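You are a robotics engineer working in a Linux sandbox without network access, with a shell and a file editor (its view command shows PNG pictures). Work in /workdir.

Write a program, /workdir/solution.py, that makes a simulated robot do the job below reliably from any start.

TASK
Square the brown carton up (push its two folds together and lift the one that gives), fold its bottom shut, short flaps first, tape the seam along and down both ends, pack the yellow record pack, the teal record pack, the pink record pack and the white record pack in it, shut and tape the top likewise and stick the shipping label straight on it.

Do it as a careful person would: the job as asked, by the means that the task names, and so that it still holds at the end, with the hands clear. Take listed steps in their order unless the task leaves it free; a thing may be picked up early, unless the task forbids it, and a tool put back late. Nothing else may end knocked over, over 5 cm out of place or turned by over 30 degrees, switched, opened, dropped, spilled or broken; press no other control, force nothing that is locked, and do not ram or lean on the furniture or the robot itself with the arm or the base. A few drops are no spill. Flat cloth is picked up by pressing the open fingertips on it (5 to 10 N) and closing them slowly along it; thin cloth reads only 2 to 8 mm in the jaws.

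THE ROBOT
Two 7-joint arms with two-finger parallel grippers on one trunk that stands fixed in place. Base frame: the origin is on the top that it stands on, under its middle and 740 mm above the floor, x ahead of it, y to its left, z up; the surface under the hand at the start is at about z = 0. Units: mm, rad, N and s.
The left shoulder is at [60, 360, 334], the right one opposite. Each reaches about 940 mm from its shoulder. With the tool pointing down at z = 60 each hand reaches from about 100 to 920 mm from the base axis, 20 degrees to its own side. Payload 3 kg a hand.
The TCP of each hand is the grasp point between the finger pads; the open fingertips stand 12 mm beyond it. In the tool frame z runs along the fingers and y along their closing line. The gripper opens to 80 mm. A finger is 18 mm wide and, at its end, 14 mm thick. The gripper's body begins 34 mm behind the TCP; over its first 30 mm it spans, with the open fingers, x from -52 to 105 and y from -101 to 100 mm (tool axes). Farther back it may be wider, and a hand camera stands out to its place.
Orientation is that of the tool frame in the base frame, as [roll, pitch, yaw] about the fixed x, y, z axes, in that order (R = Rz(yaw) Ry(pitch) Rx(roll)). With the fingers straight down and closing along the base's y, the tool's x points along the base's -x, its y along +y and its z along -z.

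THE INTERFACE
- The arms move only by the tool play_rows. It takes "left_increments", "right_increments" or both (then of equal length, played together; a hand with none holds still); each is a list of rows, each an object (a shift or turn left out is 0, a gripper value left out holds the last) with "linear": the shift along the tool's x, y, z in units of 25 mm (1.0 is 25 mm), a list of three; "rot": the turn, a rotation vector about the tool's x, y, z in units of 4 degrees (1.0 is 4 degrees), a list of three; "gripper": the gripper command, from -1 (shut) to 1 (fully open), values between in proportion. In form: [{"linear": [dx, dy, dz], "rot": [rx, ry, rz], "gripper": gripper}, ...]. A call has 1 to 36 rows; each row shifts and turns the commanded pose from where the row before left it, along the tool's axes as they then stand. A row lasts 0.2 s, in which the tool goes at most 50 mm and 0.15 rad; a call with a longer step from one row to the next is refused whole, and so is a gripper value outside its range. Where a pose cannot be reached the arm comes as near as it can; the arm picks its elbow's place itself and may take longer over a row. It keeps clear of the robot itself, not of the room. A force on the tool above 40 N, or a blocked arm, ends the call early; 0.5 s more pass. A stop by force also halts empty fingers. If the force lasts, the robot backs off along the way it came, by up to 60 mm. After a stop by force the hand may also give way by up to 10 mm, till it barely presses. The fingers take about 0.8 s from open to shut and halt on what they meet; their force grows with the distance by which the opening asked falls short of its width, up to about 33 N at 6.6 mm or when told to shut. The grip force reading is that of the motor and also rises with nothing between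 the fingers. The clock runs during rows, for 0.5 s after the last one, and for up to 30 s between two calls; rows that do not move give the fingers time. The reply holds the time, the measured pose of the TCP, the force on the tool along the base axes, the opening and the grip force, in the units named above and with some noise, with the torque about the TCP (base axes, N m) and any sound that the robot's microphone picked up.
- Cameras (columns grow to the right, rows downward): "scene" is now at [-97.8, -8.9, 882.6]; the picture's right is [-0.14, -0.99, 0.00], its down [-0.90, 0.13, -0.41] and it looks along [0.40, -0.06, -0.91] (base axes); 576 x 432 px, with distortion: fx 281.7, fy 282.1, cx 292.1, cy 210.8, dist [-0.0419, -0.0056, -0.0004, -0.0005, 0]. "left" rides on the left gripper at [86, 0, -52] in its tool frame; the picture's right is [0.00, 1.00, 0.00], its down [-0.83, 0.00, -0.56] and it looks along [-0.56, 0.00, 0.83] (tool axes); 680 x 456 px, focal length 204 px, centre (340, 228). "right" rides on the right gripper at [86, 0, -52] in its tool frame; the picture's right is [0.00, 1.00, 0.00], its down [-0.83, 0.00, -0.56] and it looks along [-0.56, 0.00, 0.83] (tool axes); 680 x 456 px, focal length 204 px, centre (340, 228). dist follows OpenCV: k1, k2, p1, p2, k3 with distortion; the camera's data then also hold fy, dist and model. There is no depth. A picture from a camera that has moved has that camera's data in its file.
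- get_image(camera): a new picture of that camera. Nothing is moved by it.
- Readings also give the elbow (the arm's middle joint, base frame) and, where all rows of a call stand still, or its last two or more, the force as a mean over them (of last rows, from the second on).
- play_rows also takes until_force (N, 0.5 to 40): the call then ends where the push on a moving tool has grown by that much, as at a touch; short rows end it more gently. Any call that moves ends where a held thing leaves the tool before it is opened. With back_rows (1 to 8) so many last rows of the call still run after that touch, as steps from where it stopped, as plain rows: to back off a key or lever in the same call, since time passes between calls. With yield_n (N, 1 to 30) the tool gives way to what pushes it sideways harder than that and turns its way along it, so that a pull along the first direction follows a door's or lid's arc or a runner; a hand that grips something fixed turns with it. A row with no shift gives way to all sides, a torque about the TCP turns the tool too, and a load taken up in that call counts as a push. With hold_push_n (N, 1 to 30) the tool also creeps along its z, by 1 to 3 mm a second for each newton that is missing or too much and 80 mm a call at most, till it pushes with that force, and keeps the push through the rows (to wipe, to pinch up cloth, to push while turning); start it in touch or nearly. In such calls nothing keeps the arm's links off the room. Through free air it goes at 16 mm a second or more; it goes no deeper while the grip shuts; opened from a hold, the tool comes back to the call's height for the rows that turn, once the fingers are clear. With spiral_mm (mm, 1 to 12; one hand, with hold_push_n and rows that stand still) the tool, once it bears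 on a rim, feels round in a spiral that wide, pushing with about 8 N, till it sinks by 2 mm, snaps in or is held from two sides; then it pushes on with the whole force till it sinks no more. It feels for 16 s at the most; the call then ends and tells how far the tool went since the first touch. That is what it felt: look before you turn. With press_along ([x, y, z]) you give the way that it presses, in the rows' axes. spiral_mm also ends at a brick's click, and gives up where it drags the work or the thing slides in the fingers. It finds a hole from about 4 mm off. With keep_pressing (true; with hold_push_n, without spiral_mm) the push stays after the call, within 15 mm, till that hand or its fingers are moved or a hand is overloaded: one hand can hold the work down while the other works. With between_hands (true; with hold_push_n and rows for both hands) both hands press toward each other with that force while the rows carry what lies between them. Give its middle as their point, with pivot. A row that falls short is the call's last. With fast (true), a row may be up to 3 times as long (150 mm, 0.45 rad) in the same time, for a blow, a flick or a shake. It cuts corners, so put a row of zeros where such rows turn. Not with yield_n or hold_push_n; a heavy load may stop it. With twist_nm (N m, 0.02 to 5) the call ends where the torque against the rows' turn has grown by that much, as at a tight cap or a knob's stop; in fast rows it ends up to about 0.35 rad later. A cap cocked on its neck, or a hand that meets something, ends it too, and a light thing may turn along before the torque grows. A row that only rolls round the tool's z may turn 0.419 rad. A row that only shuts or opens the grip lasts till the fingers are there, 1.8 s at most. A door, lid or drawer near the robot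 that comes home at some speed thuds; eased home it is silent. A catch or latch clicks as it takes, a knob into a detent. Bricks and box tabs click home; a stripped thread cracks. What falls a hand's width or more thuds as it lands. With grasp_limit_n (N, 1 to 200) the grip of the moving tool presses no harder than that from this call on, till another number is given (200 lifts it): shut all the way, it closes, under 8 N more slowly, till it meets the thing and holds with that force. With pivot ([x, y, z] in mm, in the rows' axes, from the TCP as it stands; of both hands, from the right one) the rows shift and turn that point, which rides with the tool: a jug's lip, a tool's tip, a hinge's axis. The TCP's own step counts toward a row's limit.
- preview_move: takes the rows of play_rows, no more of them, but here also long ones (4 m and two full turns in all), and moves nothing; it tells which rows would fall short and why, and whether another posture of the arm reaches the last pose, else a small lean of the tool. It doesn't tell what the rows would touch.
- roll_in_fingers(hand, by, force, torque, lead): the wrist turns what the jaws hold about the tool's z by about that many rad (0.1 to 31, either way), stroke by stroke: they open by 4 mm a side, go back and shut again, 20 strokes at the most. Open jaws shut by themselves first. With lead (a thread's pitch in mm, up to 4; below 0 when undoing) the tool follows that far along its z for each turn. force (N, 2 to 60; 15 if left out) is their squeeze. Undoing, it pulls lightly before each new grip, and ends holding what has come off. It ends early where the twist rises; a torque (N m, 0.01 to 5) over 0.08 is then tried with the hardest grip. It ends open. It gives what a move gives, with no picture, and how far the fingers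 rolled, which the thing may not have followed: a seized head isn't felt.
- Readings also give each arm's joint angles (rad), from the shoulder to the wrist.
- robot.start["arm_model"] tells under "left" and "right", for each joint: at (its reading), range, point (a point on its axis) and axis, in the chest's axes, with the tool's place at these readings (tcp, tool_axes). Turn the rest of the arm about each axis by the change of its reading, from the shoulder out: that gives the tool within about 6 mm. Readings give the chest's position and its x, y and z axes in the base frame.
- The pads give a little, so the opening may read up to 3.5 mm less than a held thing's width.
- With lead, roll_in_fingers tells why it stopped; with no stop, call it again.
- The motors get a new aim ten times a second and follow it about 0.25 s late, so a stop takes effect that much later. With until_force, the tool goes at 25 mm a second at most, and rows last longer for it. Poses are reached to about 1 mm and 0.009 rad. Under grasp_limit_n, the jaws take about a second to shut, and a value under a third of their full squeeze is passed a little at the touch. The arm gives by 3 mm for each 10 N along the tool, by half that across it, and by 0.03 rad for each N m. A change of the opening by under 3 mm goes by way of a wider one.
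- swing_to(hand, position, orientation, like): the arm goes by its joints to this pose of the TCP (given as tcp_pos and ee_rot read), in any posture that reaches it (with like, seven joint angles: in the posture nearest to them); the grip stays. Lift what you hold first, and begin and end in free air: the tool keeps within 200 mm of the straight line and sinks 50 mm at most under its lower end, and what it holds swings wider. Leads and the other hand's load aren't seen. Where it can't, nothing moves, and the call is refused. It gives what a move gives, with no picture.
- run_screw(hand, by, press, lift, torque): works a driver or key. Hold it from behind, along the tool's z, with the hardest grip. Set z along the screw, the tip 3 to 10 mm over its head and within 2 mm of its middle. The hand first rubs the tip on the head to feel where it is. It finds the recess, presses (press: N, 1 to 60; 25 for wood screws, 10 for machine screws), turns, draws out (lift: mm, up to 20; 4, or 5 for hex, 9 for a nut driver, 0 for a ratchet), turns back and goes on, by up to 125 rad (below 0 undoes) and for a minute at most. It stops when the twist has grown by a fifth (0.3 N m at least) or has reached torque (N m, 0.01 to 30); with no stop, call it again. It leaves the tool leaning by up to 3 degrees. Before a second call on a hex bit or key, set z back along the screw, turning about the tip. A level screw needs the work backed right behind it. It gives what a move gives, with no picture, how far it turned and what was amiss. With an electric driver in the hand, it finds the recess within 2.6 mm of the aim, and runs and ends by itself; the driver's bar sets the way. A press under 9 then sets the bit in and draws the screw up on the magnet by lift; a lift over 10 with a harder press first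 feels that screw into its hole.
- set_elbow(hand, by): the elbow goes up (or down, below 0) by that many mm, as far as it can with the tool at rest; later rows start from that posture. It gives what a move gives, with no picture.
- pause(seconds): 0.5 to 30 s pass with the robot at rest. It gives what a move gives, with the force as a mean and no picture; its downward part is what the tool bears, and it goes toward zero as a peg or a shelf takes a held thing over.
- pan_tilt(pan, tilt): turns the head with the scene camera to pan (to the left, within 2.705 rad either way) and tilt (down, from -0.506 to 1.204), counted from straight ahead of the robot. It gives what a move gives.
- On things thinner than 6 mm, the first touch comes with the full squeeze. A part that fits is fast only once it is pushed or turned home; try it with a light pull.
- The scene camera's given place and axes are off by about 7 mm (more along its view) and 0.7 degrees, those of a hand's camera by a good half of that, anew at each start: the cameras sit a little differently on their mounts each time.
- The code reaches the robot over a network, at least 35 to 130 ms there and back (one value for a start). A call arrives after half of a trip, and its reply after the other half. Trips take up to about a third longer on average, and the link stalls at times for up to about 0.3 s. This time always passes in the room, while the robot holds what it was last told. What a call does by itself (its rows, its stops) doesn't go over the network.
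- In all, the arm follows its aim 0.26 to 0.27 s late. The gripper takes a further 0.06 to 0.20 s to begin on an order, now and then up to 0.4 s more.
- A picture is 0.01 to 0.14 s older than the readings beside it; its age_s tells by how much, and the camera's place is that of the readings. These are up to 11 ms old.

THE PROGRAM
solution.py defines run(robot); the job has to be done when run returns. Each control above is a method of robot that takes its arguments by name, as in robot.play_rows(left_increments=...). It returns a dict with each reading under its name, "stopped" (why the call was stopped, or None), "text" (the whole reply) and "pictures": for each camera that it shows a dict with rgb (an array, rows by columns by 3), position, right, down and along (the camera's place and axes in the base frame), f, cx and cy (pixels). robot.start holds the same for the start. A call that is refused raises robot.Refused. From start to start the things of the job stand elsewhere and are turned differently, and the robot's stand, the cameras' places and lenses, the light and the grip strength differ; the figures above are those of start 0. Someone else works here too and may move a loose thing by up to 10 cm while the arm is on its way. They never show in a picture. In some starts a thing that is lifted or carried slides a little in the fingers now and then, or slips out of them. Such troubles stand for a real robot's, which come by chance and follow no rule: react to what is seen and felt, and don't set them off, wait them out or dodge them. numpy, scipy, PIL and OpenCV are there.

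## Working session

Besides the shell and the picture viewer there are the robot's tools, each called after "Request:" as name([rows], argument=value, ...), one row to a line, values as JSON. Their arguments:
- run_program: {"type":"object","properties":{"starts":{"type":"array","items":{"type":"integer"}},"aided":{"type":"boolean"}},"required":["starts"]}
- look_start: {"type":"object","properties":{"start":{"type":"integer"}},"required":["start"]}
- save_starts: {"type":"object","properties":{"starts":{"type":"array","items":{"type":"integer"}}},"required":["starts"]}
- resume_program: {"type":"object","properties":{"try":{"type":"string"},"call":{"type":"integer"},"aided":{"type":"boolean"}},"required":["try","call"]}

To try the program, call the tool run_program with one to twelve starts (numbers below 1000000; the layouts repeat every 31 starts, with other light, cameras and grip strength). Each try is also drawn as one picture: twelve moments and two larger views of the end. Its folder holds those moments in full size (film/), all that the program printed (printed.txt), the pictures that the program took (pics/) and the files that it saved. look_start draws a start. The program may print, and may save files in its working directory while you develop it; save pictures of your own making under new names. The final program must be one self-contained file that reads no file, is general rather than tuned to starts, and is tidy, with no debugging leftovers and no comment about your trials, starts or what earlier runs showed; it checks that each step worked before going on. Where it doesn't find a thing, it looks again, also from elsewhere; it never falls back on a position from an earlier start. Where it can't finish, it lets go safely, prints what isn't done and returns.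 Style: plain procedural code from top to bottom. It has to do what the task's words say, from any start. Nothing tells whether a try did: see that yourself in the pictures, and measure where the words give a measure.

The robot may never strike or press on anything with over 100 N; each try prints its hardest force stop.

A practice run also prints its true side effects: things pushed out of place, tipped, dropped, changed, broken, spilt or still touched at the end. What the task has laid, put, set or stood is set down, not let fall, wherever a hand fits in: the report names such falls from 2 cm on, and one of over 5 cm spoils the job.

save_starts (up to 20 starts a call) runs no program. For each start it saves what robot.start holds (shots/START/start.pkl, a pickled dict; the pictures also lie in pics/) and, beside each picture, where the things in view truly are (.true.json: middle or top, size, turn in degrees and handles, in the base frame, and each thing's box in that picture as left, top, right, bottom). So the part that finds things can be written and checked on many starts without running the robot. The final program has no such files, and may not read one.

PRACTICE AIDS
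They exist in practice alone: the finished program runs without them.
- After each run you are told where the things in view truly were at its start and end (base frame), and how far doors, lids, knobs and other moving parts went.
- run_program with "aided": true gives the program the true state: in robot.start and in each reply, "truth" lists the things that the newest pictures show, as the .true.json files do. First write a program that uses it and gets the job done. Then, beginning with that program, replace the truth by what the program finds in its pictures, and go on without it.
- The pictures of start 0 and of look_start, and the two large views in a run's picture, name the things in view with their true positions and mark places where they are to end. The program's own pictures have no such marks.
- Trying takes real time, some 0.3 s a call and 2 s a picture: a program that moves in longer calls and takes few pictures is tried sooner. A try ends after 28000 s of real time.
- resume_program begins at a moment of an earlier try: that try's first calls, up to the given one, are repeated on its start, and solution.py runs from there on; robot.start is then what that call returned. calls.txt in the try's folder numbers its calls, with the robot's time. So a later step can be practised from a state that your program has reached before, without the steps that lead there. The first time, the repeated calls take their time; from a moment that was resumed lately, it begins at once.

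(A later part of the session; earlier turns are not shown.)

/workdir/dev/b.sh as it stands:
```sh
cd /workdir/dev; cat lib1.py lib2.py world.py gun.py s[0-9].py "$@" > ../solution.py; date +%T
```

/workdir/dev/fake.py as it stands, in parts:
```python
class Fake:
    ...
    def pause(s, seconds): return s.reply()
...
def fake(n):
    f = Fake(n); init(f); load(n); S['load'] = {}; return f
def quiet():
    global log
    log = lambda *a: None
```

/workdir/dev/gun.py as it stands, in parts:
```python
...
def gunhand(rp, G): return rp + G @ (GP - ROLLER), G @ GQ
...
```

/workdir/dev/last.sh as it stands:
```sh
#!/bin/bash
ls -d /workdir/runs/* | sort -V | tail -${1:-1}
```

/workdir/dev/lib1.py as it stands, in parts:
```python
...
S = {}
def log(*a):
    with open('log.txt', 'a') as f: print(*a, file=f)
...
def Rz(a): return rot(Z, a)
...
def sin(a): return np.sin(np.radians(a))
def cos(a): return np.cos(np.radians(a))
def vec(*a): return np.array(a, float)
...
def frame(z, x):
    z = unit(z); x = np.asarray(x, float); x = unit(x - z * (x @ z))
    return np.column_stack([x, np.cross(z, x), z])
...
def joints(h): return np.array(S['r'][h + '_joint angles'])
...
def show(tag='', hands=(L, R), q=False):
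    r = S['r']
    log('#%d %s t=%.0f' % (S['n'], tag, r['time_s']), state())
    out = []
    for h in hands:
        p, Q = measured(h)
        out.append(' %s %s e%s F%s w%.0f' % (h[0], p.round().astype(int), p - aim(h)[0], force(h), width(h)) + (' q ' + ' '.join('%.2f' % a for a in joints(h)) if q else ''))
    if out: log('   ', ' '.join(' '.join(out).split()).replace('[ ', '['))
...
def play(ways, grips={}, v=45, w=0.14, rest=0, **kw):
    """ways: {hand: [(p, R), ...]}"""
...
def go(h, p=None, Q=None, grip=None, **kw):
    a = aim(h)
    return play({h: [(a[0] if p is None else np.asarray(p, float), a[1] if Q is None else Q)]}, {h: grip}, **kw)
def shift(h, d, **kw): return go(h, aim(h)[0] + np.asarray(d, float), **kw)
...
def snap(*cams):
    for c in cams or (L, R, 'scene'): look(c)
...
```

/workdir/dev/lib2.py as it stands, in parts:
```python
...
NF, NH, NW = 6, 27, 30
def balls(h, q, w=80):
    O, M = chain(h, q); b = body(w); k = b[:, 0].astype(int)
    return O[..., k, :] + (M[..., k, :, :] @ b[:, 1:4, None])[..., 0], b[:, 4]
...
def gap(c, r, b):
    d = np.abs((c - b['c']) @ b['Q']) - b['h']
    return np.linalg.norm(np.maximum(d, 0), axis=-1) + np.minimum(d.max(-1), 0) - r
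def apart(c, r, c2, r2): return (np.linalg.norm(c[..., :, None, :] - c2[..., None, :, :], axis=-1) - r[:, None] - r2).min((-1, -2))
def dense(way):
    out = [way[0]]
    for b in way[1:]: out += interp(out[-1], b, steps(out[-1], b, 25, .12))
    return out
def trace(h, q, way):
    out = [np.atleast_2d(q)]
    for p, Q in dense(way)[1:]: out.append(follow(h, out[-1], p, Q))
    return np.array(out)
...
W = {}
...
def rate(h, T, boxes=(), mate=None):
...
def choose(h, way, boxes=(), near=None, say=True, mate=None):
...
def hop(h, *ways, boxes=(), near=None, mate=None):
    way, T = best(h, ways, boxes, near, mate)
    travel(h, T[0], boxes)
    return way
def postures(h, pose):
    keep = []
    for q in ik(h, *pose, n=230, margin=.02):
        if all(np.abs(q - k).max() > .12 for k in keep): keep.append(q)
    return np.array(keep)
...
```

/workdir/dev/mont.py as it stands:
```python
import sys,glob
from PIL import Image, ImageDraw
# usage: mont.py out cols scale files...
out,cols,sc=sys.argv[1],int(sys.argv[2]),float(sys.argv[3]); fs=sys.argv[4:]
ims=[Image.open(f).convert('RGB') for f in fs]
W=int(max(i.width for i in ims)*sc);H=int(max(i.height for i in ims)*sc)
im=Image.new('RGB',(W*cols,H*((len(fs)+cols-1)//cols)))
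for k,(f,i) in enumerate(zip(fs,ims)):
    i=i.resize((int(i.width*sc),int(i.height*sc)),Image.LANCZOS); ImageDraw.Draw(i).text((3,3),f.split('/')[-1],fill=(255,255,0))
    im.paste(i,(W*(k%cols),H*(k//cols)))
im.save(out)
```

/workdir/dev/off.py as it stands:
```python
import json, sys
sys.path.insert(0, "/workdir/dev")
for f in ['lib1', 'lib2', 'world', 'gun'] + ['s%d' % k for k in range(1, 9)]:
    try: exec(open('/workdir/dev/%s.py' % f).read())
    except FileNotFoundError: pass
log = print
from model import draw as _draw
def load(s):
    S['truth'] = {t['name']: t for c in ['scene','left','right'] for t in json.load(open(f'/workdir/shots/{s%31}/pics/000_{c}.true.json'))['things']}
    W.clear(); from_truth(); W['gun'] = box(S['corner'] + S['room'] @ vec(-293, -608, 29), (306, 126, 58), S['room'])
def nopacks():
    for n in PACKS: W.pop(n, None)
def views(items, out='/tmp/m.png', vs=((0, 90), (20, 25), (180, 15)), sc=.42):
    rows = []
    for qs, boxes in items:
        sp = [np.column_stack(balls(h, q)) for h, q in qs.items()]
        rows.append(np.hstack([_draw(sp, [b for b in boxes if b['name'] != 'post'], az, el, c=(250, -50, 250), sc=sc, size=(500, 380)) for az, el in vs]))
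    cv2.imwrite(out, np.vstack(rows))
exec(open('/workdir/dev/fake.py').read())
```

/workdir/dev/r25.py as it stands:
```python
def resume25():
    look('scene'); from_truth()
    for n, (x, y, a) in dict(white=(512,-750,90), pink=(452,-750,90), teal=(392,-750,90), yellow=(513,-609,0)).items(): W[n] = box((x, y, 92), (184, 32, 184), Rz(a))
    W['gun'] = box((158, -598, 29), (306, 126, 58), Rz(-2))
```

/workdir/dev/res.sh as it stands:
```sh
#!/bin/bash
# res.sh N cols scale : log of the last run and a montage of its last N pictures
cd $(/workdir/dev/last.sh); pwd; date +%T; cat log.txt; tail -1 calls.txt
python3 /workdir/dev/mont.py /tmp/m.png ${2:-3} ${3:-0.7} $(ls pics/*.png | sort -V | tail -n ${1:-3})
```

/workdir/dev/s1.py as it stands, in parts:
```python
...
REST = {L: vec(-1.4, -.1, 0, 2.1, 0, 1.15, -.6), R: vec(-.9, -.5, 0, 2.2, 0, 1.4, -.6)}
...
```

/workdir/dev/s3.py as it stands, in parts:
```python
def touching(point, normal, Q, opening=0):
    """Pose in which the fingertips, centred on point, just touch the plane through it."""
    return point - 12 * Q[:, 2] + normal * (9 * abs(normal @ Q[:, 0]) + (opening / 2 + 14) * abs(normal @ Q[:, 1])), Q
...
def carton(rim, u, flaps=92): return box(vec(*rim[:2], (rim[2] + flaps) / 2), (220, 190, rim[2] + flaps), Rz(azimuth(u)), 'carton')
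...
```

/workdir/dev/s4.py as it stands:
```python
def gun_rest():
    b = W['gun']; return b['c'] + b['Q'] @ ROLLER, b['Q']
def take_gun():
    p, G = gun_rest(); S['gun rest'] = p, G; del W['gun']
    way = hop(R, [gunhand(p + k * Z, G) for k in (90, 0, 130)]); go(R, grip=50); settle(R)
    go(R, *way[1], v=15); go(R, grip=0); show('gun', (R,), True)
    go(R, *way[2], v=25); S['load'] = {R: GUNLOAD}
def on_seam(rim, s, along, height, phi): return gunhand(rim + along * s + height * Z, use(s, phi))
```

```bash
cd /workdir/dev; ./res.sh 4 2 .8
```

```text
/workdir/runs/038_start25
14:36:21
[368. 167. 297.] [-0. -1.  0.]
   pair cost 0.33 (0.05 0.06) gap 15 [ 0.  -0.7  0.4  2.3  0.3  1.7  0.3] [ 1.1 -0.1 -0.4  2.1  1.3  0.8 -1.8]
   route 3 2
   route 3 2
#10 hold t=279 carton [276 171 194] y-91 t90 bB=0 bw=92 fB=0 fT=1 lB=90 lT=0 lw=88 rB=90 rT=0 rw=88
    l [304 168 310] e[-0. 0.2 2.2] F[-0.1 0.7 5.3] w80 r [502 72 423] e[-0.3 -0.1 0.1] F[0.1 -0.2 0. ] w0
#12 2 t=283 carton [274 172 194] y-92 t90 bB=25 bw=92 fB=0 fT=1 lB=90 lT=0 lw=88 rB=90 rT=0 rw=88
    l [303 168 309] e[-0.9 0.3 2. ] F[-3.2 0.7 4.8] w80 r [439 74 376] e[1.6 -0.3 2.1] F[3.9 -1.4 3.2] w0
#13 6 t=287 carton [276 172 194] y-92 t90 bB=88 bw=92 fB=0 fT=0 lB=90 lT=0 lw=88 rB=90 rT=0 rw=88
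    l [304 168 309] e[0.6 0.3 2. ] F[1.5 0. 3.9] w80 r [399 75 315] e[-0.9 0.7 1.8] F[-1.5 -0.7 3.7] w0
#16 out t=290 carton [274 172 194] y-92 t90 bB=43 fB=0 fT=1 lB=85 lT=0 lw=88 rB=88 rT=0 rw=88
    l [302 168 435] e[-2.2 -0.3 1. ] F[-0.3 -0.8 0.3] w80 r [422 74 364] e[0. 0. 0.6] F[0.2 -0.1 -0.9] w0
#18 backed t=295 carton [272 173 194] y-92 t90 bB=42 fB=0 fT=1 lB=85 lT=0 lw=88 rB=88 rT=0 rw=88
    l [239 120 382] e[-0.4 -1. 1.3] F[-0.2 0.2 0.2] w80 r [473 73 298] e[-0.5 -0.3 0.9] F[-0.1 -0.6 -0.2] w0
#19 2 t=298 carton [278 175 195] y-94 t90 bB=37 fB=30 fT=1 lB=86 lT=0 lw=90 rB=87 rT=0 rw=90
    l [298 121 374] e[-1.5 0.5 2.4] F[-4.9 0.3 1.6] w80 r [475 72 298] e[1.3 -1. 1.4] F[5. -0.5 0.3] w0
#20 6 t=302 carton [278 176 194] y-94 t90 bB=37 fB=90 fT=1 lB=90 lT=0 lw=89 rB=90 rT=0 rw=89
    l [336 119 313] e[-0.2 -0.6 4.4] F[-5.4 -0.1 9.4] w80 r [475 72 298] e[1. -1. 1.4] F[4.5 -0.8 0.6] w0
#21 creased t=304 carton [276 176 194] y-94 t90 bB=37 fB=45 fT=1 lB=88 lT=0 lw=89 rB=87 rT=0 rw=89
    l [313 121 420] e[-1.2 0.8 0.3] F[-0.1 0.1 0.6] w80 r [490 72 416] e[0.7 -0.4 -0.8] F[0.7 0.3 0.9] w0
   route 3 2
[367.5 168.5 297. ] [-0.1 -1.   0. ]
   choose left cost 0.08 hand 170 wall lim 0.24 env 174 own 116 in -66 0.3 -0.8 -0.3 2.7 0.6 1.3 -1.8 -> 0.3 -0.7 -0.4 2.8 0.6 1.1 -2.0
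#27 60 t=317 carton [276 176 194] y-95 t90 bB=59 fB=60 fT=2 lB=88 lT=0 lw=90 rB=88 rT=0 rw=90
    l [376 266 347] e[0.6 -0.7 1. ] F[0.1 -0.1 1.9] w72
#28 70 t=318 carton [276 176 194] y-95 t90 bB=68 fB=69 fT=1 lB=89 lT=0 lw=90 rB=89 rT=0 rw=90
    l [376 267 337] e[0.6 0.1 1.6] F[0.2 -0. 4. ] w63
#29 80 t=320 carton [276 176 194] y-95 t90 bB=78 fB=78 fT=1 lB=89 lT=0 lw=90 rB=89 rT=0 rw=90
    l [376 267 327] e[0.9 0.3 2. ] F[0.4 0. 5.5] w57
#30 90 t=321 carton [276 176 194] y-95 t90 bB=88 fB=88 fT=1 lB=90 lT=0 lw=90 rB=90 rT=0 rw=90
    l [376 267 316] e[0.8 0.4 2.5] F[-0.6 -0.6 7.2] w55
#31 shut t=322 carton [277 176 194] y-94 t90 bB=90 fB=90 fT=1 lB=90 lT=0 lw=90 rB=90 rT=0 rw=90
    l [377 267 314] e[1.3 0.2 4. ] F[-0.4 0.6 8.9] w55
166 322.7 s get_image
```

View /tmp/m.png

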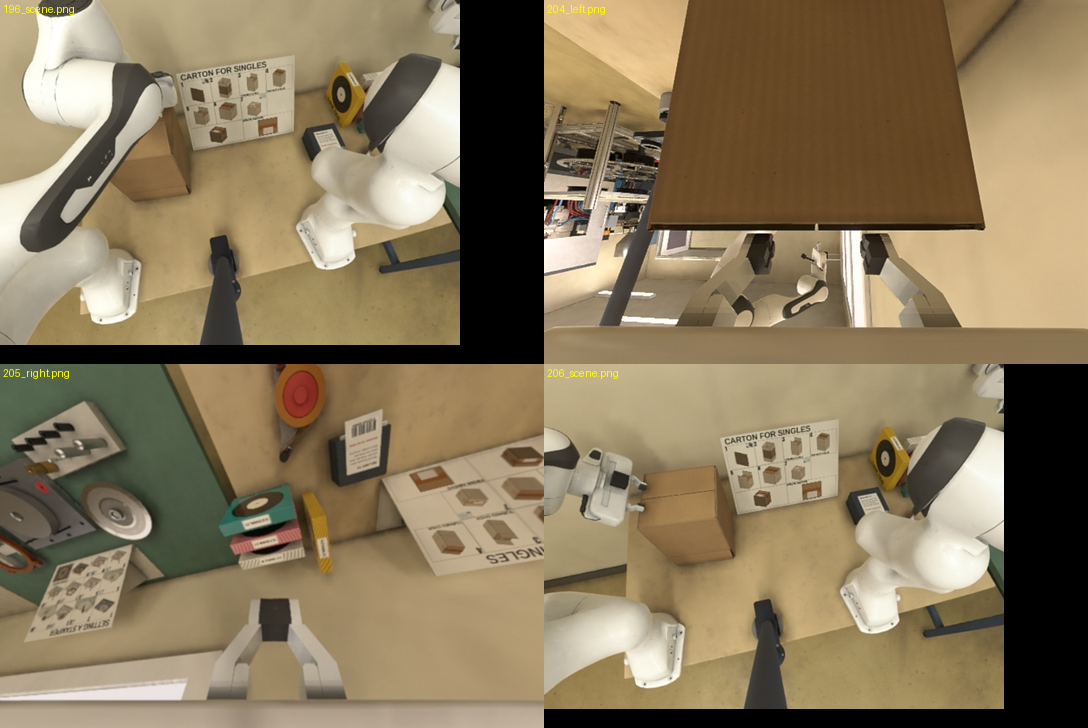

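```bash
cd /workdir/dev
cat > e1.py <<'E'
def main(robot):
    resume25(); rim, u = vec(368.5, 168.5, 299), Rz(-4.5) @ -Y; s = -u
    shift(L, -2.5 * Z, v=2, rest=2); show('firm', (L,))
    take_gun(); S['gun'] = 1
    way = hop(R, [on_seam(rim, s, -150, 20, 10), on_seam(rim, s, -150, -55, 10), on_seam(rim, s, -121, -55, 10), on_seam(rim, s, -121, 12, 10), on_seam(rim, s, 0, 12, 10)], boxes=[carton(rim, u, 0)], mate=joints(L))
    play({R: way[1:2]}, v=20, rest=3); show('ready', q=True); snap()
    go(R, *on_seam(rim, s, -112, -55, 10), v=1.5, until_force=2); show('touch')
    go(R, rest=4); show('rest'); snap()
E
./b.sh r25.py e1.py
```

```text
14:36:36
```

Request:
resume_program(try="038_start25", call=166, aided=true)

```text
start 25: the program ran to its end; ended at 357 s after 25 calls; force stops 0; side effects: ds carton back bottom is still touched; ds carton front bottom is still touched; ds gun is still touched; picture: runs/039_start25/film.png
truly, at the start (base frame, mm): yellow record pack middle [139.0, 155.0, 92.0], turned -88.0 degrees; brown carton inside top [117.0, -90.0, 94.0], turned -90.0 degrees; teal record pack middle [219.0, 159.0, 92.0], turned -91.0 degrees; pink record pack middle [299.0, 155.0, 92.0], turned -90.0 degrees; white record pack middle [379.0, 159.0, 92.0], turned -92.0 degrees; shipping label middle [324.0, -470.0, 75.0], turned -90.0 degrees; leaflet middle [540.0, -180.0, 133.0], turned -90.0 degrees; brown carton back top flap middle [363.0, -270.0, 12.0], turned to 0.0 degrees (shut 90.0, open 0.0); brown carton front top flap middle [363.0, -90.0, 2.0], turned to 0.0 degrees (shut 90.0, open 0.0); brown carton left top flap middle [359.0, -75.0, 9.0], turned to 0.0 degrees (shut 90.0, open 0.0); label feeder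 middle [350.0, -470.0, 38.0], turned -90.0 degrees; brown carton back wall middle [214.0, -270.0, 12.0], turned to 178.0 degrees (shut 90.0, open 0.0)
truly, at the end (base frame, mm): brown carton middle [277.0, 177.0, 195.0], turned -94.0 degrees; yellow record pack middle [513.0, -609.0, 92.0], turned 180.0 degrees; brown carton inside top [369.0, 171.0, 292.0], turned -94.0 degrees; teal record pack middle [391.0, -750.0, 92.0], turned 90.0 degrees; shipping label middle [324.0, -470.0, 75.0], turned -90.0 degrees; brown carton left bottom flap middle [373.0, 231.0, 294.0], turned to 89.7 degrees (shut 90.0, open 0.0); red tape gun middle [358.0, 25.0, 391.0], turned -96.0 degrees; brown carton front bottom flap middle [323.0, 174.0, 299.0], turned to 88.5 degrees (shut 90.0, open 0.0); brown carton back bottom flap middle [415.0, 166.0, 299.0], turned to 88.6 degrees (shut 90.0, open 0.0); brown carton left wall middle [377.0, 276.0, 194.0], turned to 89.5 degrees (shut 90.0, open 0.0); brown carton right bottom flap middle [364.0, 109.0, 294.0], turned to 89.7 degrees (shut 90.0, open 0.0); brown carton back wall middle [460.0, 162.0, 195.0], turned to 90.5 degrees (shut 90.0, open 0.0); brown carton right wall middle [361.0, 63.0, 195.0], turned to 89.5 degrees (shut 90.0, open 0.0); brown carton front top flap middle [278.0, 176.0, 46.0], turned to 0.7 degrees (shut 90.0, open 0.0); brown carton right top flap middle [360.0, 62.0, 50.0], turned to -0.0 degrees (shut 90.0, open 0.0)
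truly, parts that move: brown carton back top flap turns from 90 (shut) to 0 (open) degrees: 0 at the start, 0 to 0 on the way, 0 at the end; brown carton front top flap turns from 90 (shut) to 0 (open) degrees: 0 at the start, 0 to 1.5 on the way, 0.7 at the end; brown carton left top flap turns from 90 (shut) to 0 (open) degrees: 0 at the start, 0 to 0 on the way, 0 at the end; brown carton back wall turns from 90 (shut) to 0 (open) degrees: 178 at the start, 90.3 to 178 on the way, 90.5 at the end; brown carton right bottom flap turns from 90 (shut) to 0 (open) degrees: 55.8 at the start, 55.8 to 90 on the way, 89.7 at the end; brown carton left bottom flap turns from 90 (shut) to 0 (open) degrees: 56.5 at the start, 56.5 to 90.1 on the way, 89.7 at the end; brown carton front bottom flap turns from 90 (shut) to 0 (open) degrees: 0.4 at the start, 0.4 to 90.3 on the way, 88.5 at the end; brown carton back bottom flap turns from 90 (shut) to 0 (open) degrees: 0 at the start, 0 to 90.3 on the way, 88.6 at the end
```

```bash
cd /workdir/dev; ./res.sh 3 2 1
```

```text
/workdir/runs/039_start25
14:39:11
#2 firm t=324 carton [277 177 194] y-94 t90 bB=90 fB=90 fT=1 lB=90 lT=0 lw=90 rB=90 rT=0 rw=90
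    l [377 268 313] e[0.1 1. 2. ] F[0.4 -0.6 13.8] w55
   choose right cost 0.94 hand 50 table lim 0.01 env 135 own 61 in -60 0.0 -0.8 -1.7 2.6 2.7 -0.5 -1.3 -> -0.1 -0.8 -1.5 2.6 2.8 -0.6 -1.3
   route 2 2
#8 gun t=335 carton [277 177 194] y-94 t90 bB=90 fB=90 lB=90 lT=0 lw=90 rB=90 rw=90
    r [114 -614 36] e[-1.3 -0.2 0.2] F[0.3 -0.3 0.6] w22 q 0.29 -0.85 -2.05 2.62 2.43 -0.29 -1.12
   choose right cost 0.15 hand 72 post lim 0.42 env 52 own 231 in 93 0.9 -0.4 0.3 2.3 -0.9 1.2 1.5 -> 0.9 0.1 0.4 1.8 -1.1 1.4 1.6
   refused it found no way there; nothing moved [-0.02, -0.72, -1.02, 2.55, 1.13, 0.14, -0.16]
   refused it found no way there; nothing moved [-0.02, -0.72, -1.02, 2.55, 1.13, 0.14, -0.16]
   route 4 3
#15 ready t=349 carton [277 177 194] y-94 t90 bB=90 fB=90 fT=1 lB=90 lT=0 lw=90 rB=90 rw=90 gun [355  -8 390] y-97 t90
    l [377 268 313] e[0. 1. 2.] F[-0. -0.8 14. ] w55 q 0.30 -0.66 -0.39 2.80 0.63 1.12 -1.97 r [350 17 429] e[0.1 -0.7 -0.9] F[0.2 0.2 -4.3] w22 q 0.84 -0.39 0.34 2.40 -0.99 1.09 1.63
#19 touch t=355 carton [277 177 195] y-94 t90 bB=88 bw=90 fB=88 fT=1 lB=90 lw=90 rB=90 rT=0 rw=90 gun [359  25 391] y-97 t89
    l [377 268 315] e[0.5 1.7 3.8] F[-0.8 -1.3 5.7] w55 r [354 50 430] e[1.4 -0. 0.2] F[-0.7 -0.9 -3.4] w22
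#20 rest t=357 carton [277 177 195] y-94 t90 bB=89 bw=90 fB=88 fT=1 lB=90 lw=90 rB=90 rT=0 rw=90 gun [358  25 391] y-96 t90
    l [377 268 315] e[0.5 1.7 3.8] F[-0.7 -0.1 6.3] w55 r [353 50 430] e[1. -0.4 -0.3] F[-0.1 -1.1 -4.1] w22
189 357.4 s get_image
```

View /tmp/m.png

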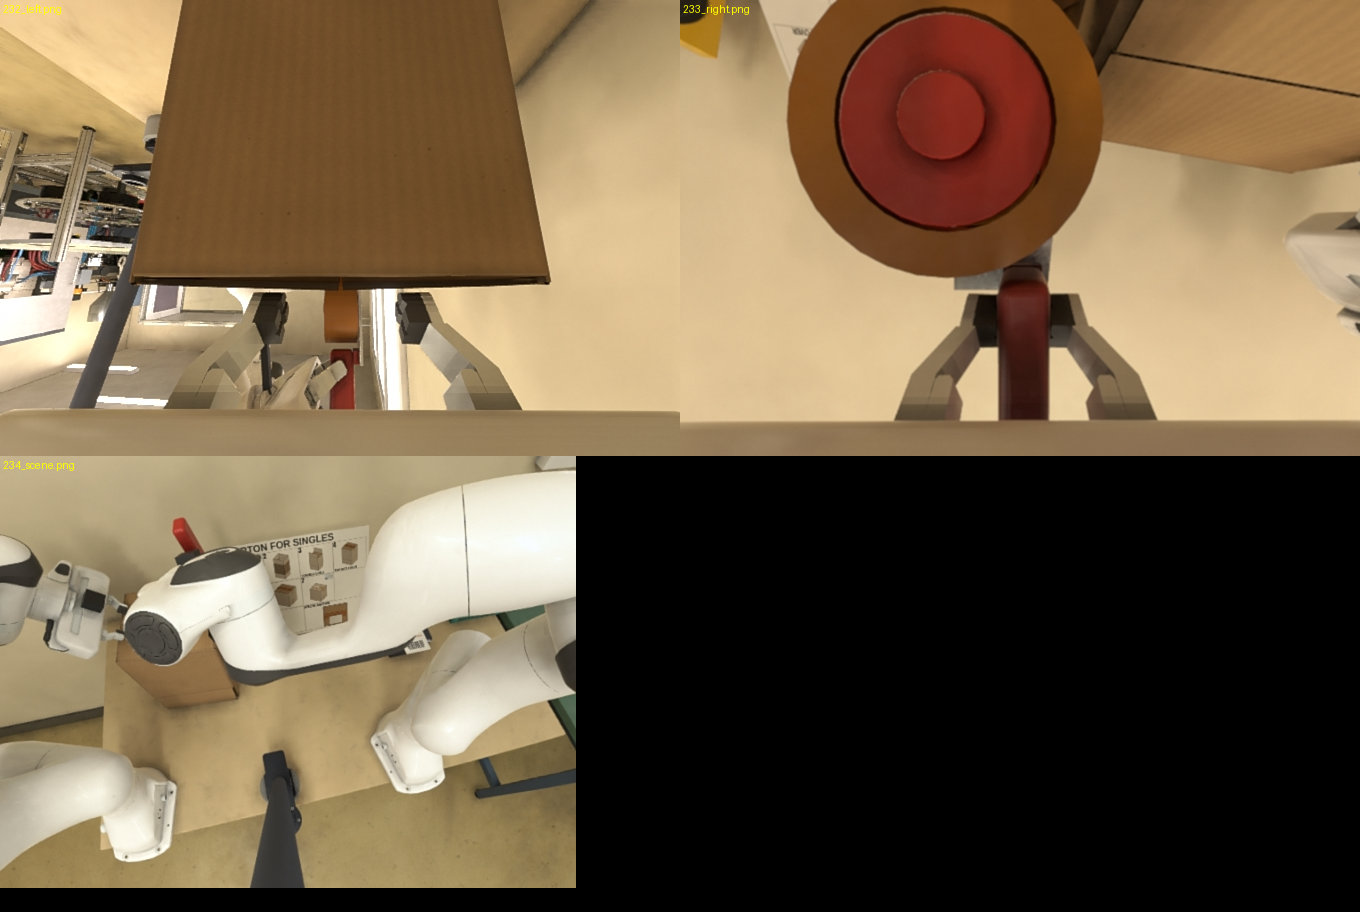

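```bash
cd /workdir/dev
cat >> s4.py <<'E'
def tq(h=R): return np.array(S['r'][h + '_wrist_torque']) * 1000
def corner_way(rim, s, end, angles, r, phi): return [on_seam(rim, s, end * 109 + r * sin(a), r * cos(a), phi) for a in angles]
E
cat > e1.py <<'E'
def main(robot):
    resume25(); rim, u = vec(368.5, 170, 299), Rz(-4.5) @ -Y; s = -u; S['gun'] = 1
    shift(L, -2.5 * Z, v=2, rest=2); show('firm', (L,))
    def at(a, h, phi=10, v=4):
        go(R, *on_seam(rim, s, a, h, phi), v=v, rest=3); show((a, h)); log('      tq', tq())
    at(-116, -55); at(-113, -55); pause(1); at(-113, -40); at(-113, -20); at(-113, -3); snap()
    play({R: corner_way(rim, s, -1, (-60, -30, 0), 8, 10)}, v=3, rest=3); show('corner')
    at(-95, 9); at(-70, 9); at(-40, 9); at(-10, 9); snap()
E
./b.sh r25.py e1.py
```

```text
14:40:44
```

Request:
resume_program(try="039_start25", call=189, aided=true)

```text
start 25: the program ran to its end; ended at 383 s after 19 calls; force stops 0; side effects: ds carton back bottom is still touched; ds carton front bottom is still touched; ds gun is still touched; picture: runs/040_start25/film.png
truly, at the start (base frame, mm): yellow record pack middle [139.0, 155.0, 92.0], turned -88.0 degrees; brown carton inside top [117.0, -90.0, 94.0], turned -90.0 degrees; teal record pack middle [219.0, 159.0, 92.0], turned -91.0 degrees; pink record pack middle [299.0, 155.0, 92.0], turned -90.0 degrees; white record pack middle [379.0, 159.0, 92.0], turned -92.0 degrees; shipping label middle [324.0, -470.0, 75.0], turned -90.0 degrees; leaflet middle [540.0, -180.0, 133.0], turned -90.0 degrees; brown carton back top flap middle [363.0, -270.0, 12.0], turned to 0.0 degrees (shut 90.0, open 0.0); brown carton front top flap middle [363.0, -90.0,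 2.0], turned to 0.0 degrees (shut 90.0, open 0.0); brown carton left top flap middle [359.0, -75.0, 9.0], turned to 0.0 degrees (shut 90.0, open 0.0); label feeder middle [350.0, -470.0, 38.0], turned -90.0 degrees; brown carton back wall middle [214.0, -270.0, 12.0], turned to 178.0 degrees (shut 90.0, open 0.0)
truly, at the end (base frame, mm): brown carton middle [278.0, 179.0, 194.0], turned -95.0 degrees; yellow record pack middle [513.0, -609.0, 92.0], turned 180.0 degrees; teal record pack middle [391.0, -750.0, 92.0], turned 90.0 degrees; pink record pack middle [452.0, -748.0, 92.0], turned 90.0 degrees; shipping label middle [324.0, -470.0, 75.0], turned -90.0 degrees; brown carton left bottom flap middle [374.0, 233.0, 293.0], turned to 90.0 degrees (shut 90.0, open 0.0); red tape gun middle [363.0, 133.0, 458.0], turned -94.0 degrees; brown carton back bottom flap middle [416.0, 168.0, 297.0], turned to 90.3 degrees (shut 90.0, open 0.0); brown carton front bottom flap middle [323.0, 176.0, 297.0], turned to 90.3 degrees (shut 90.0, open 0.0); brown carton left wall middle [378.0, 278.0, 194.0], turned to 89.9 degrees (shut 90.0, open 0.0); brown carton right bottom flap middle [365.0, 111.0, 293.0], turned to 90.0 degrees (shut 90.0, open 0.0); brown carton back wall middle [461.0, 165.0, 194.0], turned to 90.1 degrees (shut 90.0, open 0.0); brown carton right wall middle [361.0, 65.0, 194.0], turned to 89.9 degrees (shut 90.0, open 0.0); brown carton front top flap middle [278.0, 179.0, 45.0], turned to 0.3 degrees (shut 90.0, open 0.0); brown carton right top flap middle [361.0, 65.0, 49.0], turned to -0.0 degrees (shut 90.0, open 0.0)
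truly, parts that move: brown carton back top flap turns from 90 (shut) to 0 (open) degrees: 0 at the start, 0 to 0 on the way, 0 at the end; brown carton front top flap turns from 90 (shut) to 0 (open) degrees: 0 at the start, 0 to 1 on the way, 0.3 at the end; brown carton left top flap turns from 90 (shut) to 0 (open) degrees: 0 at the start, 0 to 0 on the way, 0 at the end; brown carton back wall turns from 90 (shut) to 0 (open) degrees: 178 at the start, 90.1 to 178 on the way, 90.1 at the end; brown carton left bottom flap turns from 90 (shut) to 0 (open) degrees: 89.7 at the start, 89.7 to 90 on the way, 90 at the end; brown carton front bottom flap turns from 90 (shut) to 0 (open) degrees: 90 at the start, 88.6 to 90.3 on the way, 90.3 at the end; brown carton back bottom flap turns from 90 (shut) to 0 (open) degrees: 90 at the start, 88.5 to 90.3 on the way, 90.3 at the end; brown carton left wall turns from 90 (shut) to 0 (open) degrees: 89.5 at the start, 89.5 to 89.9 on the way, 89.9 at the end
```

```bash
cd /workdir/dev; ./res.sh 6 3 .7
```

```text
/workdir/runs/040_start25
14:43:10
#2 firm t=358 carton [278 177 195] y-94 t90 bB=90 bw=90 fB=90 fT=0 lB=90 lw=90 rT=0 rw=90 gun [359  25 391] y-97 t90
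    l [378 269 314] e[0.6 0.4 0.8] F[-1. 0. 9.9] w55
#3 (-116, -55) t=360 carton [278 178 195] y-94 t90 bB=90 bw=90 fB=90 fT=0 lB=90 lw=90 rT=0 rw=90 gun [358  27 391] y-96 t90
    l [378 270 314] e[0.7 0.9 0.8] F[-0.9 1.4 9.4] w55 r [352 53 430] e[0. -0.5 -0.4] F[-0.1 -3. -4.1] w22
      tq [-370.    0.  -50.]
  #4 {'heard': 'rip'}
#4 (-113, -55) t=361 carton [278 178 195] y-94 t90 bB=90 bw=90 fB=90 fT=0 lB=90 lw=90 rT=0 rw=90 gun [357  30 391] y-96 t90
    l [378 270 314] e[0.8 1.4 0.7] F[-1. 3. 9.4] w55 r [352 56 429] e[-0.5 -0.6 -0.7] F[-0.3 -4.5 -3.5] w22
      tq [-700.   50. -100.]
#6 (-113, -40) t=365 carton [278 178 195] y-94 t90 bB=90 bw=90 fB=90 fT=0 lB=90 lw=90 rT=0 rw=90 gun [356  29 404] y-97 t90
    l [378 270 314] e[0.9 1.5 0.7] F[-0.7 2.8 9. ] w55 r [352 55 443] e[-0.8 -0.9 -2. ] F[-0.5 -3.7 -4.3] w22
      tq [-600.  100.  -90.]
  #7 {'heard': 'rip'}
#7 (-113, -20) t=367 carton [278 178 195] y-94 t90 bB=90 bw=90 fB=90 fT=0 lB=90 lw=90 rT=0 rw=90 gun [357  30 425] y-96 t90
    l [378 270 314] e[0.9 1.7 0.7] F[-0.7 3.5 8.7] w55 r [352 55 464] e[-0.8 -0.8 -1.4] F[-0.5 -4.3 -4.1] w22
      tq [-720.  120.  -90.]
  #8 {'heard': 'rip'}
#8 (-113, -3) t=369 carton [278 178 195] y-94 t90 bB=90 bw=90 fB=90 fT=0 lB=90 lw=90 rT=0 rw=90 gun [358  29 441] y-97 t90
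    l [378 270 314] e[1. 1.6 0.7] F[-0.3 3.3 9.1] w55 r [353 55 480] e[0.2 -1.4 -2. ] F[-0.3 -3.7 -4. ] w22
      tq [-530.  150.  -50.]
  #12 {'heard': 'rip'}
#12 corner t=372 carton [278 177 195] y-94 t90 bB=90 bw=90 fB=90 fT=0 lB=90 lw=90 rB=90 rT=0 rw=90 gun [357  34 454] y-96 t90
    l [378 269 314] e[0.8 0.7 0.7] F[-0.1 0.1 9.3] w55 r [352 60 493] e[-0.7 -0.7 0.2] F[-0.3 -2.4 -1.1] w22
#13 (-95, 9) t=374 carton [278 178 195] y-94 t90 bB=90 bw=90 fB=90 fT=0 lB=90 lw=90 rB=90 rT=0 rw=90 gun [358  44 456] y-96 t90
    l [378 270 314] e[0.9 1.6 0.7] F[-0.3 3.5 8.8] w55 r [353 71 494] e[-0.8 -2.9 -0. ] F[-1.2 -7.3 1. ] w22
      tq [-1270.   160.  -120.]
  #14 {'heard': 'rip'}
#14 (-70, 9) t=377 carton [278 179 194] y-94 t90 bB=90 bw=90 fB=90 fT=0 lB=90 lw=90 rB=90 rT=0 rw=90 gun [359  74 458] y-94 t90
    l [378 270 313] e[0.8 1.6 0.4] F[-0.2 3. 8.2] w55 r [354 99 498] e[-2. 0. 3.8] F[-0.2 -1.1 7. ] w22
      tq [-140.   10.   20.]
  #15 {'heard': 'rip'}
#15 (-40, 9) t=380 carton [278 179 194] y-94 t90 bB=90 bw=90 fB=90 fT=0 lB=90 lw=90 rB=90 rT=0 rw=90 gun [361 103 458] y-94 t90
    l [378 270 313] e[0.8 1.6 0.4] F[-0.1 3.2 8. ] w55 r [355 128 498] e[-2.8 -0.8 3.7] F[0.2 -1.1 7.5] w22
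      tq [-160.  -90.  -30.]
  #16 {'heard': 'rip'}
#16 (-10, 9) t=383 carton [278 179 194] y-95 t90 bB=90 bw=90 fB=90 fT=0 lB=90 lw=90 rB=90 rT=0 rw=90 gun [363 133 458] y-94 t90
    l [378 270 313] e[0.8 1.6 0.4] F[-0.1 2.9 8.1] w55 r [357 158 498] e[-3.4 -1.3 3.8] F[0.2 -1. 4.9] w22
      tq [-70. -70.   0.]
208 383.0 s get_image
```

View /tmp/m.png

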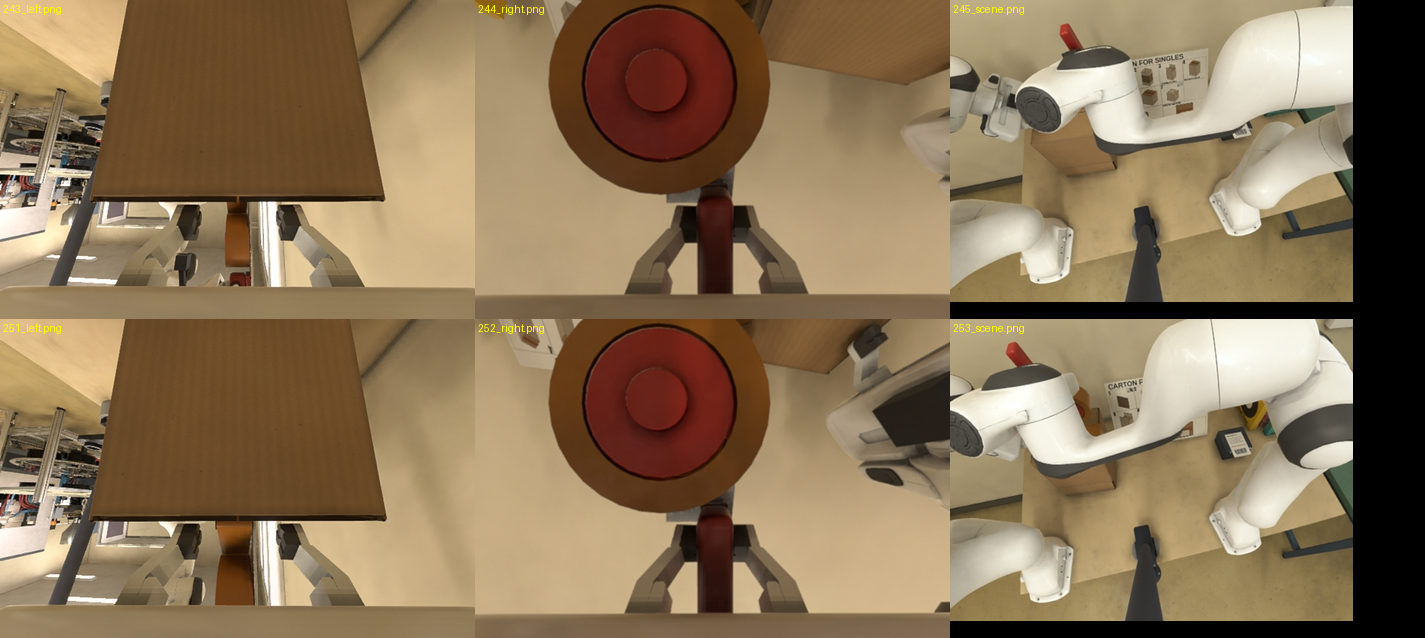

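```bash
cd /workdir/dev
python3 - <<'E'
import json,glob
for s in range(31):
    T={t['name']:t for c in ['scene','left','right'] for t in json.load(open(f'/workdir/shots/{s}/pics/000_{c}.true.json'))['things']}
    g=T.get('red tape gun'); l=T['leaflet']; f=T.get('shipping label')
    print(s, g and (g['centre'],g['yaw']), l['centre'][:2], l['yaw'], f and (f['centre'][:2],f['yaw']))
E
cat > opt1.py <<'E'
exec(open('/workdir/dev/off.py').read())
import time
f=fake(25); nopacks(); quiet()
def grip(lam,side):
    global GQ
    GQ=frame(vec(sin(lam),0,-cos(lam)),side*X)
gun=W.pop('gun')
for lam in (-15,0,15,33,45):
  for side in (1,-1):
    grip(lam,side); out=[]
    for dx,dy,a in ((0,0,0),(30,40,15),(-30,40,-15),(30,40,-15),(-30,40,15),(0,-40,0)):
        G=Rz(a-2); p=vec(158+dx,-598+dy,29)+G@ROLLER
        out.append(choose(R,[gunhand(p+k*Z,G) for k in (70,0,100)],mate=REST[L])[0])
    print(lam,side,' '.join('%.2f'%min(c,99) for c in out))
E
python3 opt1.py
```

```text
0 None [526.0, -152.0] -89.0 ([386.0, -483.0], -113.0)
1 None [538.0, -239.0] -87.0 ([374.0, -548.0], -119.0)
2 None [532.0, -158.0] -95.0 ([289.0, -445.0], -95.0)
3 None [543.0, -209.0] -88.0 ([295.0, -516.0], -85.0)
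4 None [546.0, -234.0] -92.0 ([279.0, -447.0], -104.0)
5 None [543.0, -207.0] -92.0 ([262.0, -451.0], -102.0)
6 None [538.0, -122.0] -89.0 ([395.0, -479.0], -91.0)
7 None [490.0, -180.0] -90.0 ([274.0, -470.0], -90.0)
8 None [531.0, -171.0] -92.0 ([381.0, -474.0], -95.0)
9 None [540.0, -175.0] -88.0 ([391.0, -501.0], -75.0)
10 None [539.0, -156.0] -91.0 ([391.0, -492.0], -75.0)
11 None [531.0, -242.0] -88.0 ([271.0, -494.0], -98.0)
12 None [522.0, -262.0] -91.0 ([290.0, -450.0], -84.0)
13 None [548.0, -107.0] -90.0 ([415.0, -424.0], -106.0)
14 None [542.0, -182.0] -91.0 ([359.0, -489.0], -81.0)
15 None [543.0, -181.0] -91.0 ([372.0, -507.0], -75.0)
16 None [538.0, -216.0] -88.0 ([259.0, -462.0], -68.0)
17 None [535.0, -206.0] -93.0 ([373.0, -508.0], -90.0)
18 None [539.0, -162.0] -90.0 ([362.0, -468.0], -93.0)
19 None [526.0, -206.0] -93.0 ([363.0, -510.0], -93.0)
20 None [533.0, -168.0] -88.0 ([412.0, -483.0], -109.0)
21 None [523.0, -235.0] -92.0 ([369.0, -536.0], -109.0)
22 None [537.0, -235.0] -91.0 ([387.0, -526.0], -99.0)
23 None [544.0, -214.0] -88.0 ([388.0, -561.0], -70.0)
24 None [540.0, -180.0] -90.0 ([330.0, -435.0], -88.0)
25 None [540.0, -180.0] -90.0 ([324.0, -470.0], -90.0)
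26 None [540.0, -180.0] -90.0 ([324.0, -470.0], -90.0)
27 None [540.0, -180.0] -90.0 ([324.0, -470.0], -90.0)
28 None [540.0, -180.0] -90.0 ([324.0, -470.0], -90.0)
29 None [540.0, -180.0] -90.0 ([324.0, -470.0], -90.0)
30 None [540.0, -180.0] -90.0 ([324.0, -470.0], -90.0)
-15 1 0.54 0.71 0.97 3.01 0.30 0.21
-15 -1 0.56 0.72 0.92 3.02 0.31 0.17
0 1 0.40 0.33 99.00 99.00 99.00 0.22
0 -1 0.35 0.31 99.00 99.00 99.00 0.22
15 1 0.27 0.30 0.44 0.91 0.48 0.23
15 -1 0.31 0.35 0.80 1.22 0.49 0.23
33 1 0.35 0.49 0.39 1.32 0.66 0.20
33 -1 0.37 0.53 0.45 1.42 0.66 0.22
45 1 0.54 0.54 0.41 0.79 0.20 0.15
45 -1 3.37 3.37 3.25 3.58 3.04 2.99
```

```bash
cd /workdir/dev; cat > opt2.py <<'E'
exec(open('/workdir/dev/off.py').read())
from multiprocessing import Pool
f=fake(25); nopacks(); quiet()
gun=W.pop('gun')
def stroke(rim,s): return [on_seam(rim,s,*k) for k in ((-145,30,10),(-145,-60,10),(-118,-60,10),(-118,10,10),(0,10,25),(121,10,45),(121,-62,45),(121,-62,25),(150,20,25))]
def job(a):
    global GQ
    lam,xy,az=a
    GQ=frame(vec(sin(lam),0,-cos(lam)),X); s=Rz(az)@X
    return max(choose(R,stroke(vec(*xy,z),s),[carton(vec(*xy,z),s,0)],mate=REST[L])[0] for z in (299,212))
azs=(180,195,210,225,240,255,270,285)
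with Pool(2) as p:
  print(azs)
  for xy in ((370,170),(370,90),(370,240),(320,170),(280,60),(270,-50)):
    for lam in (0,15,33,45):
      print(xy,lam,' '.join('%5.2f'%min(c,99) for c in p.map(job,[(lam,xy,az) for az in azs])),flush=True)
E
export OMP_NUM_THREADS=1 OPENBLAS_NUM_THREADS=1; time python3 opt2.py
```

```text
(180, 195, 210, 225, 240, 255, 270, 285)
(370, 170) 0  2.50  0.38 99.00 99.00 99.00 99.00 99.00 99.00
(370, 170) 15  3.97  0.18 99.00 99.00 99.00 99.00 99.00 99.00
(370, 170) 33 77.33  0.14  0.23 99.00 99.00 99.00 99.00 99.00
(370, 170) 45 99.00  0.63  0.16  0.25 99.00 99.00 99.00 99.00
(370, 90) 0  3.52  1.01 99.00 99.00 99.00 99.00 99.00 99.00
(370, 90) 15  4.89  1.91 99.00 99.00 99.00 99.00 99.00 99.00
(370, 90) 33 99.00  0.17  3.05 99.00 99.00 99.00 99.00 99.00
(370, 90) 45 99.00  0.34  2.77 11.63  0.39  0.36 99.00 99.00
(370, 240) 0  6.68  0.39 99.00 99.00 99.00 99.00 99.00 99.00
(370, 240) 15  2.83  0.31 99.00 99.00 99.00 99.00 99.00 99.00
(370, 240) 33 99.00  0.13  0.25 99.00 99.00 99.00 99.00 99.00
(370, 240) 45 99.00  0.25  0.21 99.00 99.00 99.00 99.00 99.00
(320, 170) 0 99.00  0.16  0.25 99.00 99.00 99.00 99.00 99.00
(320, 170) 15 36.32  0.97  0.37  1.47 76.28 99.00 99.00 99.00
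(320, 170) 33 99.00 99.00  0.16  0.44  0.19 99.00 99.00 99.00
(320, 170) 45 99.00 99.00  0.16  0.37  0.21 99.00 99.00 99.00
(280, 60) 0 99.00 36.57 99.00  1.96  0.13  0.12  0.15  0.79
(280, 60) 15 99.00  7.70 99.00 99.00  0.16  0.11  0.14  1.81
(280, 60) 33 99.00  1.07 99.00 99.00  2.32  0.12  0.13  0.19
(280, 60) 45 99.00 15.51 99.00 99.00 32.79  0.12  0.12  0.16
(270, -50) 0 99.00 99.00 99.00 23.96  0.21  0.14  0.11  0.18
(270, -50) 15 99.00 99.00 99.00 99.00  0.40  0.12  0.11  0.19
(270, -50) 33 99.00 99.00 99.00 99.00  3.57  0.11  0.11  0.12
(270, -50) 45 99.00 99.00 99.00 99.00 15.86  0.21  0.11  0.12
real	0m30.773s
user	0m49.989s
sys	0m5.014s
```

```bash
cd /workdir/dev; cat > opt3.py <<'E'
exec(open('/workdir/dev/off.py').read())
from multiprocessing import Pool
f=fake(25); nopacks(); quiet()
gun=W.pop('gun')
def stroke(rim,s): return [on_seam(rim,s,*k) for k in ((-145,30,10),(-145,-60,10),(-118,-60,10),(-118,10,10),(-70,10,10))]
def rest(rim,s): return [on_seam(rim,s,*k) for k in ((50,10,45),(121,10,45),(121,-62,45),(121,-62,25),(150,20,25))]
def lpose(rim,s,along,yaw,lean,side,h=0):
    d=Rz(yaw)@-s
    return touching(rim+along*s+h*Z,Z,frame(-Z*cos(lean)-d*sin(lean),side*d))
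def job(a):
    global GQ
    lam,xy,az=a
    GQ=frame(vec(sin(lam),0,-cos(lam)),X); s=Rz(az)@X; res={}
    for z in (299,212):
        rim=vec(*xy,z); bx=[carton(rim,s,0)]; w1=stroke(rim,s); n1=len(dense(w1))
        qs=postures(R,w1[0])
        if not len(qs): return a,[]
        T=trace(R,qs,w1+rest(rim,s)); cR=rate(R,T,bx); k=np.argsort(cR)[:16]; T=T[:n1:3,k]; cR=cR[k]; BR=balls(R,T,22)
        for along in (80,):
          for yaw in (0,25,45):
            for lean in (0,20,40,55):
              for side in (1,-1):
                way=[lpose(rim,s,along,yaw,lean,side,h) for h in (80,0)]; qs=postures(L,way[0]); c=(99,0)
                if len(qs):
                    TL=trace(L,qs,way); cL=rate(L,TL,bx); k=np.argsort(cL)[:10]; BL=balls(L,TL[-1,k])
                    g=np.array([apart(BL[0][i],BL[1],*BR).min(0) for i in range(len(k))])
                    tot=cL[k][:,None]+cR+np.exp(-g/12)+(gap(BL[0][0,NF:NH],BL[1][NF:NH],bx[0]).min()<3)*9; i=np.unravel_index(np.argmin(tot),tot.shape); c=(tot[i],g[i])
                key=(along,yaw,lean,side); res[key]=max(res.get(key,(0,0)),c)
    return a,sorted(res.items(),key=lambda kv:kv[1])[:3]
with Pool(2) as p:
    for a,r in p.imap(job,[(lam,xy,az) for xy in ((280,60),(280,0),(280,-60),(250,0)) for lam in (15,33) for az in (255,270)]):
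        print(a,' '.join('%s %.2f g%.0f'%(k,*c) for k,c in r),flush=True)
E
export OMP_NUM_THREADS=1 OPENBLAS_NUM_THREADS=1; time python3 opt3.py
```

```text
(15, (280, 60), 255) (80, 0, 20, 1) 0.57 g7 (80, 0, 20, -1) 0.57 g7 (80, 0, 0, 1) 9.04 g-26
(15, (280, 60), 270) (80, 0, 20, 1) 1.44 g-4 (80, 45, 40, -1) 5.13 g-20 (80, 45, 55, 1) 9.06 g43
(33, (280, 60), 255) (80, 0, 20, 1) 1.32 g-3 (80, 0, 20, -1) 1.32 g-3 (80, 45, 55, 1) 9.08 g46
(33, (280, 60), 270) (80, 0, 20, 1) 1.42 g-4 (80, 45, 40, -1) 5.92 g-21 (80, 45, 55, 1) 9.05 g46
(15, (280, 0), 255) (80, 0, 0, 1) 4.96 g-19 (80, 45, 0, -1) 5.19 g-20 (80, 25, 0, 1) 6.60 g-23
(15, (280, 0), 270) (80, 45, 40, -1) 4.90 g-19 (80, 45, 55, -1) 9.47 g9 (80, 45, 40, 1) 13.90 g-19
(33, (280, 0), 255) (80, 45, 40, -1) 9.30 g-27 (80, 45, 55, -1) 9.47 g10 (80, 45, 55, 1) 9.91 g1
(33, (280, 0), 270) (80, 45, 40, -1) 5.58 g-21 (80, 45, 55, -1) 9.46 g9 (80, 45, 40, 1) 14.44 g-20
(15, (280, -60), 255) (80, 45, 55, -1) 9.55 g7 (80, 45, 40, -1) 10.17 g-28 (80, 45, 55, 1) 10.53 g-5
(15, (280, -60), 270) (80, 45, 40, -1) 4.52 g-18 (80, 45, 55, -1) 9.49 g9 (80, 45, 20, -1) 9.60 g-27
(33, (280, -60), 255) (80, 45, 55, -1) 9.53 g8 (80, 45, 40, -1) 10.38 g-28 (80, 45, 55, 1) 10.45 g-4
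(33, (280, -60), 270) (80, 45, 40, -1) 5.48 g-20 (80, 45, 55, -1) 9.48 g9 (80, 45, 20, -1) 13.86 g-32
(15, (250, 0), 255) (80, 45, 55, -1) 9.34 g13 (80, 45, 55, 1) 9.80 g3 (80, 45, 20, -1) 9.97 g-28
(15, (250, 0), 270) (80, 45, 40, -1) 4.31 g-18 (80, 45, 55, -1) 9.47 g9 (80, 25, 0, -1) 13.11 g-31
(33, (250, 0), 255) (80, 45, 55, -1) 9.32 g14 (80, 45, 55, 1) 9.79 g4 (80, 45, 40, -1) 11.11 g-29
(33, (250, 0), 270) (80, 45, 40, -1) 5.53 g-21 (80, 45, 55, -1) 9.47 g9 (80, 45, 40, 1) 14.76 g-21
real	0m47.371s
user	1m16.255s
sys	0m0.773s
```

```bash
cd /workdir/dev; python3 - <<'E'
s=open('opt3.py').read()
s=s.replace("k=np.argsort(cR)[:16]","k=np.argsort(cR)[:max(2,(cR<.6).sum())]; k=k[::max(1,len(k)//14)]")
s=s.replace("for along in (80,)","for along in (0,80)").replace("for yaw in (0,25,45)","for yaw in (0,30,55,125,150,180)").replace("for lean in (0,20,40,55)","for lean in (15,32,48)")
s=s[:s.index("    for a,r in p.imap")]+'''    for a,r in p.imap(job,[(33,(280,60),270),(45,(280,60),270),(45,(280,120),255),(45,(280,-60),270),(45,(320,170),240),(33,(320,170),210),(33,(370,170),195),(15,(370,170),195),(33,(370,90),195)]):
        print(a,' '.join('%s %.2f g%.0f'%(k,*c) for k,c in r),flush=True)
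'''
open('opt3.py','w').write(s)
E
export OMP_NUM_THREADS=1 OPENBLAS_NUM_THREADS=1; time python3 opt3.py
```

```text
(33, (280, 60), 270) (80, 125, 48, -1) 0.02 g81 (80, 125, 32, -1) 0.03 g56 (0, 125, 15, 1) 0.10 g31
(45, (280, 60), 270) (80, 125, 48, -1) 0.02 g78 (80, 125, 32, -1) 0.03 g46 (80, 150, 48, -1) 0.08 g33
(45, (280, 120), 255) (80, 150, 15, 1) 0.05 g66 (80, 125, 32, 1) 0.05 g71 (80, 150, 48, -1) 0.05 g78
(45, (280, -60), 270) (80, 125, 32, -1) 0.08 g40 (80, 55, 48, -1) 0.24 g17 (0, 125, 48, -1) 0.31 g15
(45, (320, 170), 240) (80, 150, 48, -1) 0.12 g78 (80, 180, 15, 1) 0.12 g73 (80, 150, 15, 1) 0.13 g74
(33, (320, 170), 210) (80, 180, 32, -1) 0.06 g54 (80, 180, 48, -1) 0.11 g81 (80, 180, 15, 1) 0.12 g83
(33, (370, 170), 195) (80, 180, 15, 1) 0.06 g63 (0, 180, 32, 1) 0.07 g44 (80, 180, 15, -1) 0.08 g38
(15, (370, 170), 195) (80, 180, 15, 1) 0.12 g74 (0, 180, 32, 1) 0.13 g42 (80, 180, 15, -1) 0.14 g38
(33, (370, 90), 195) (80, 180, 48, -1) 0.07 g81 (80, 180, 15, 1) 0.07 g83 (80, 150, 15, 1) 0.08 g72
real	0m57.286s
user	1m29.232s
sys	0m0.608s
```

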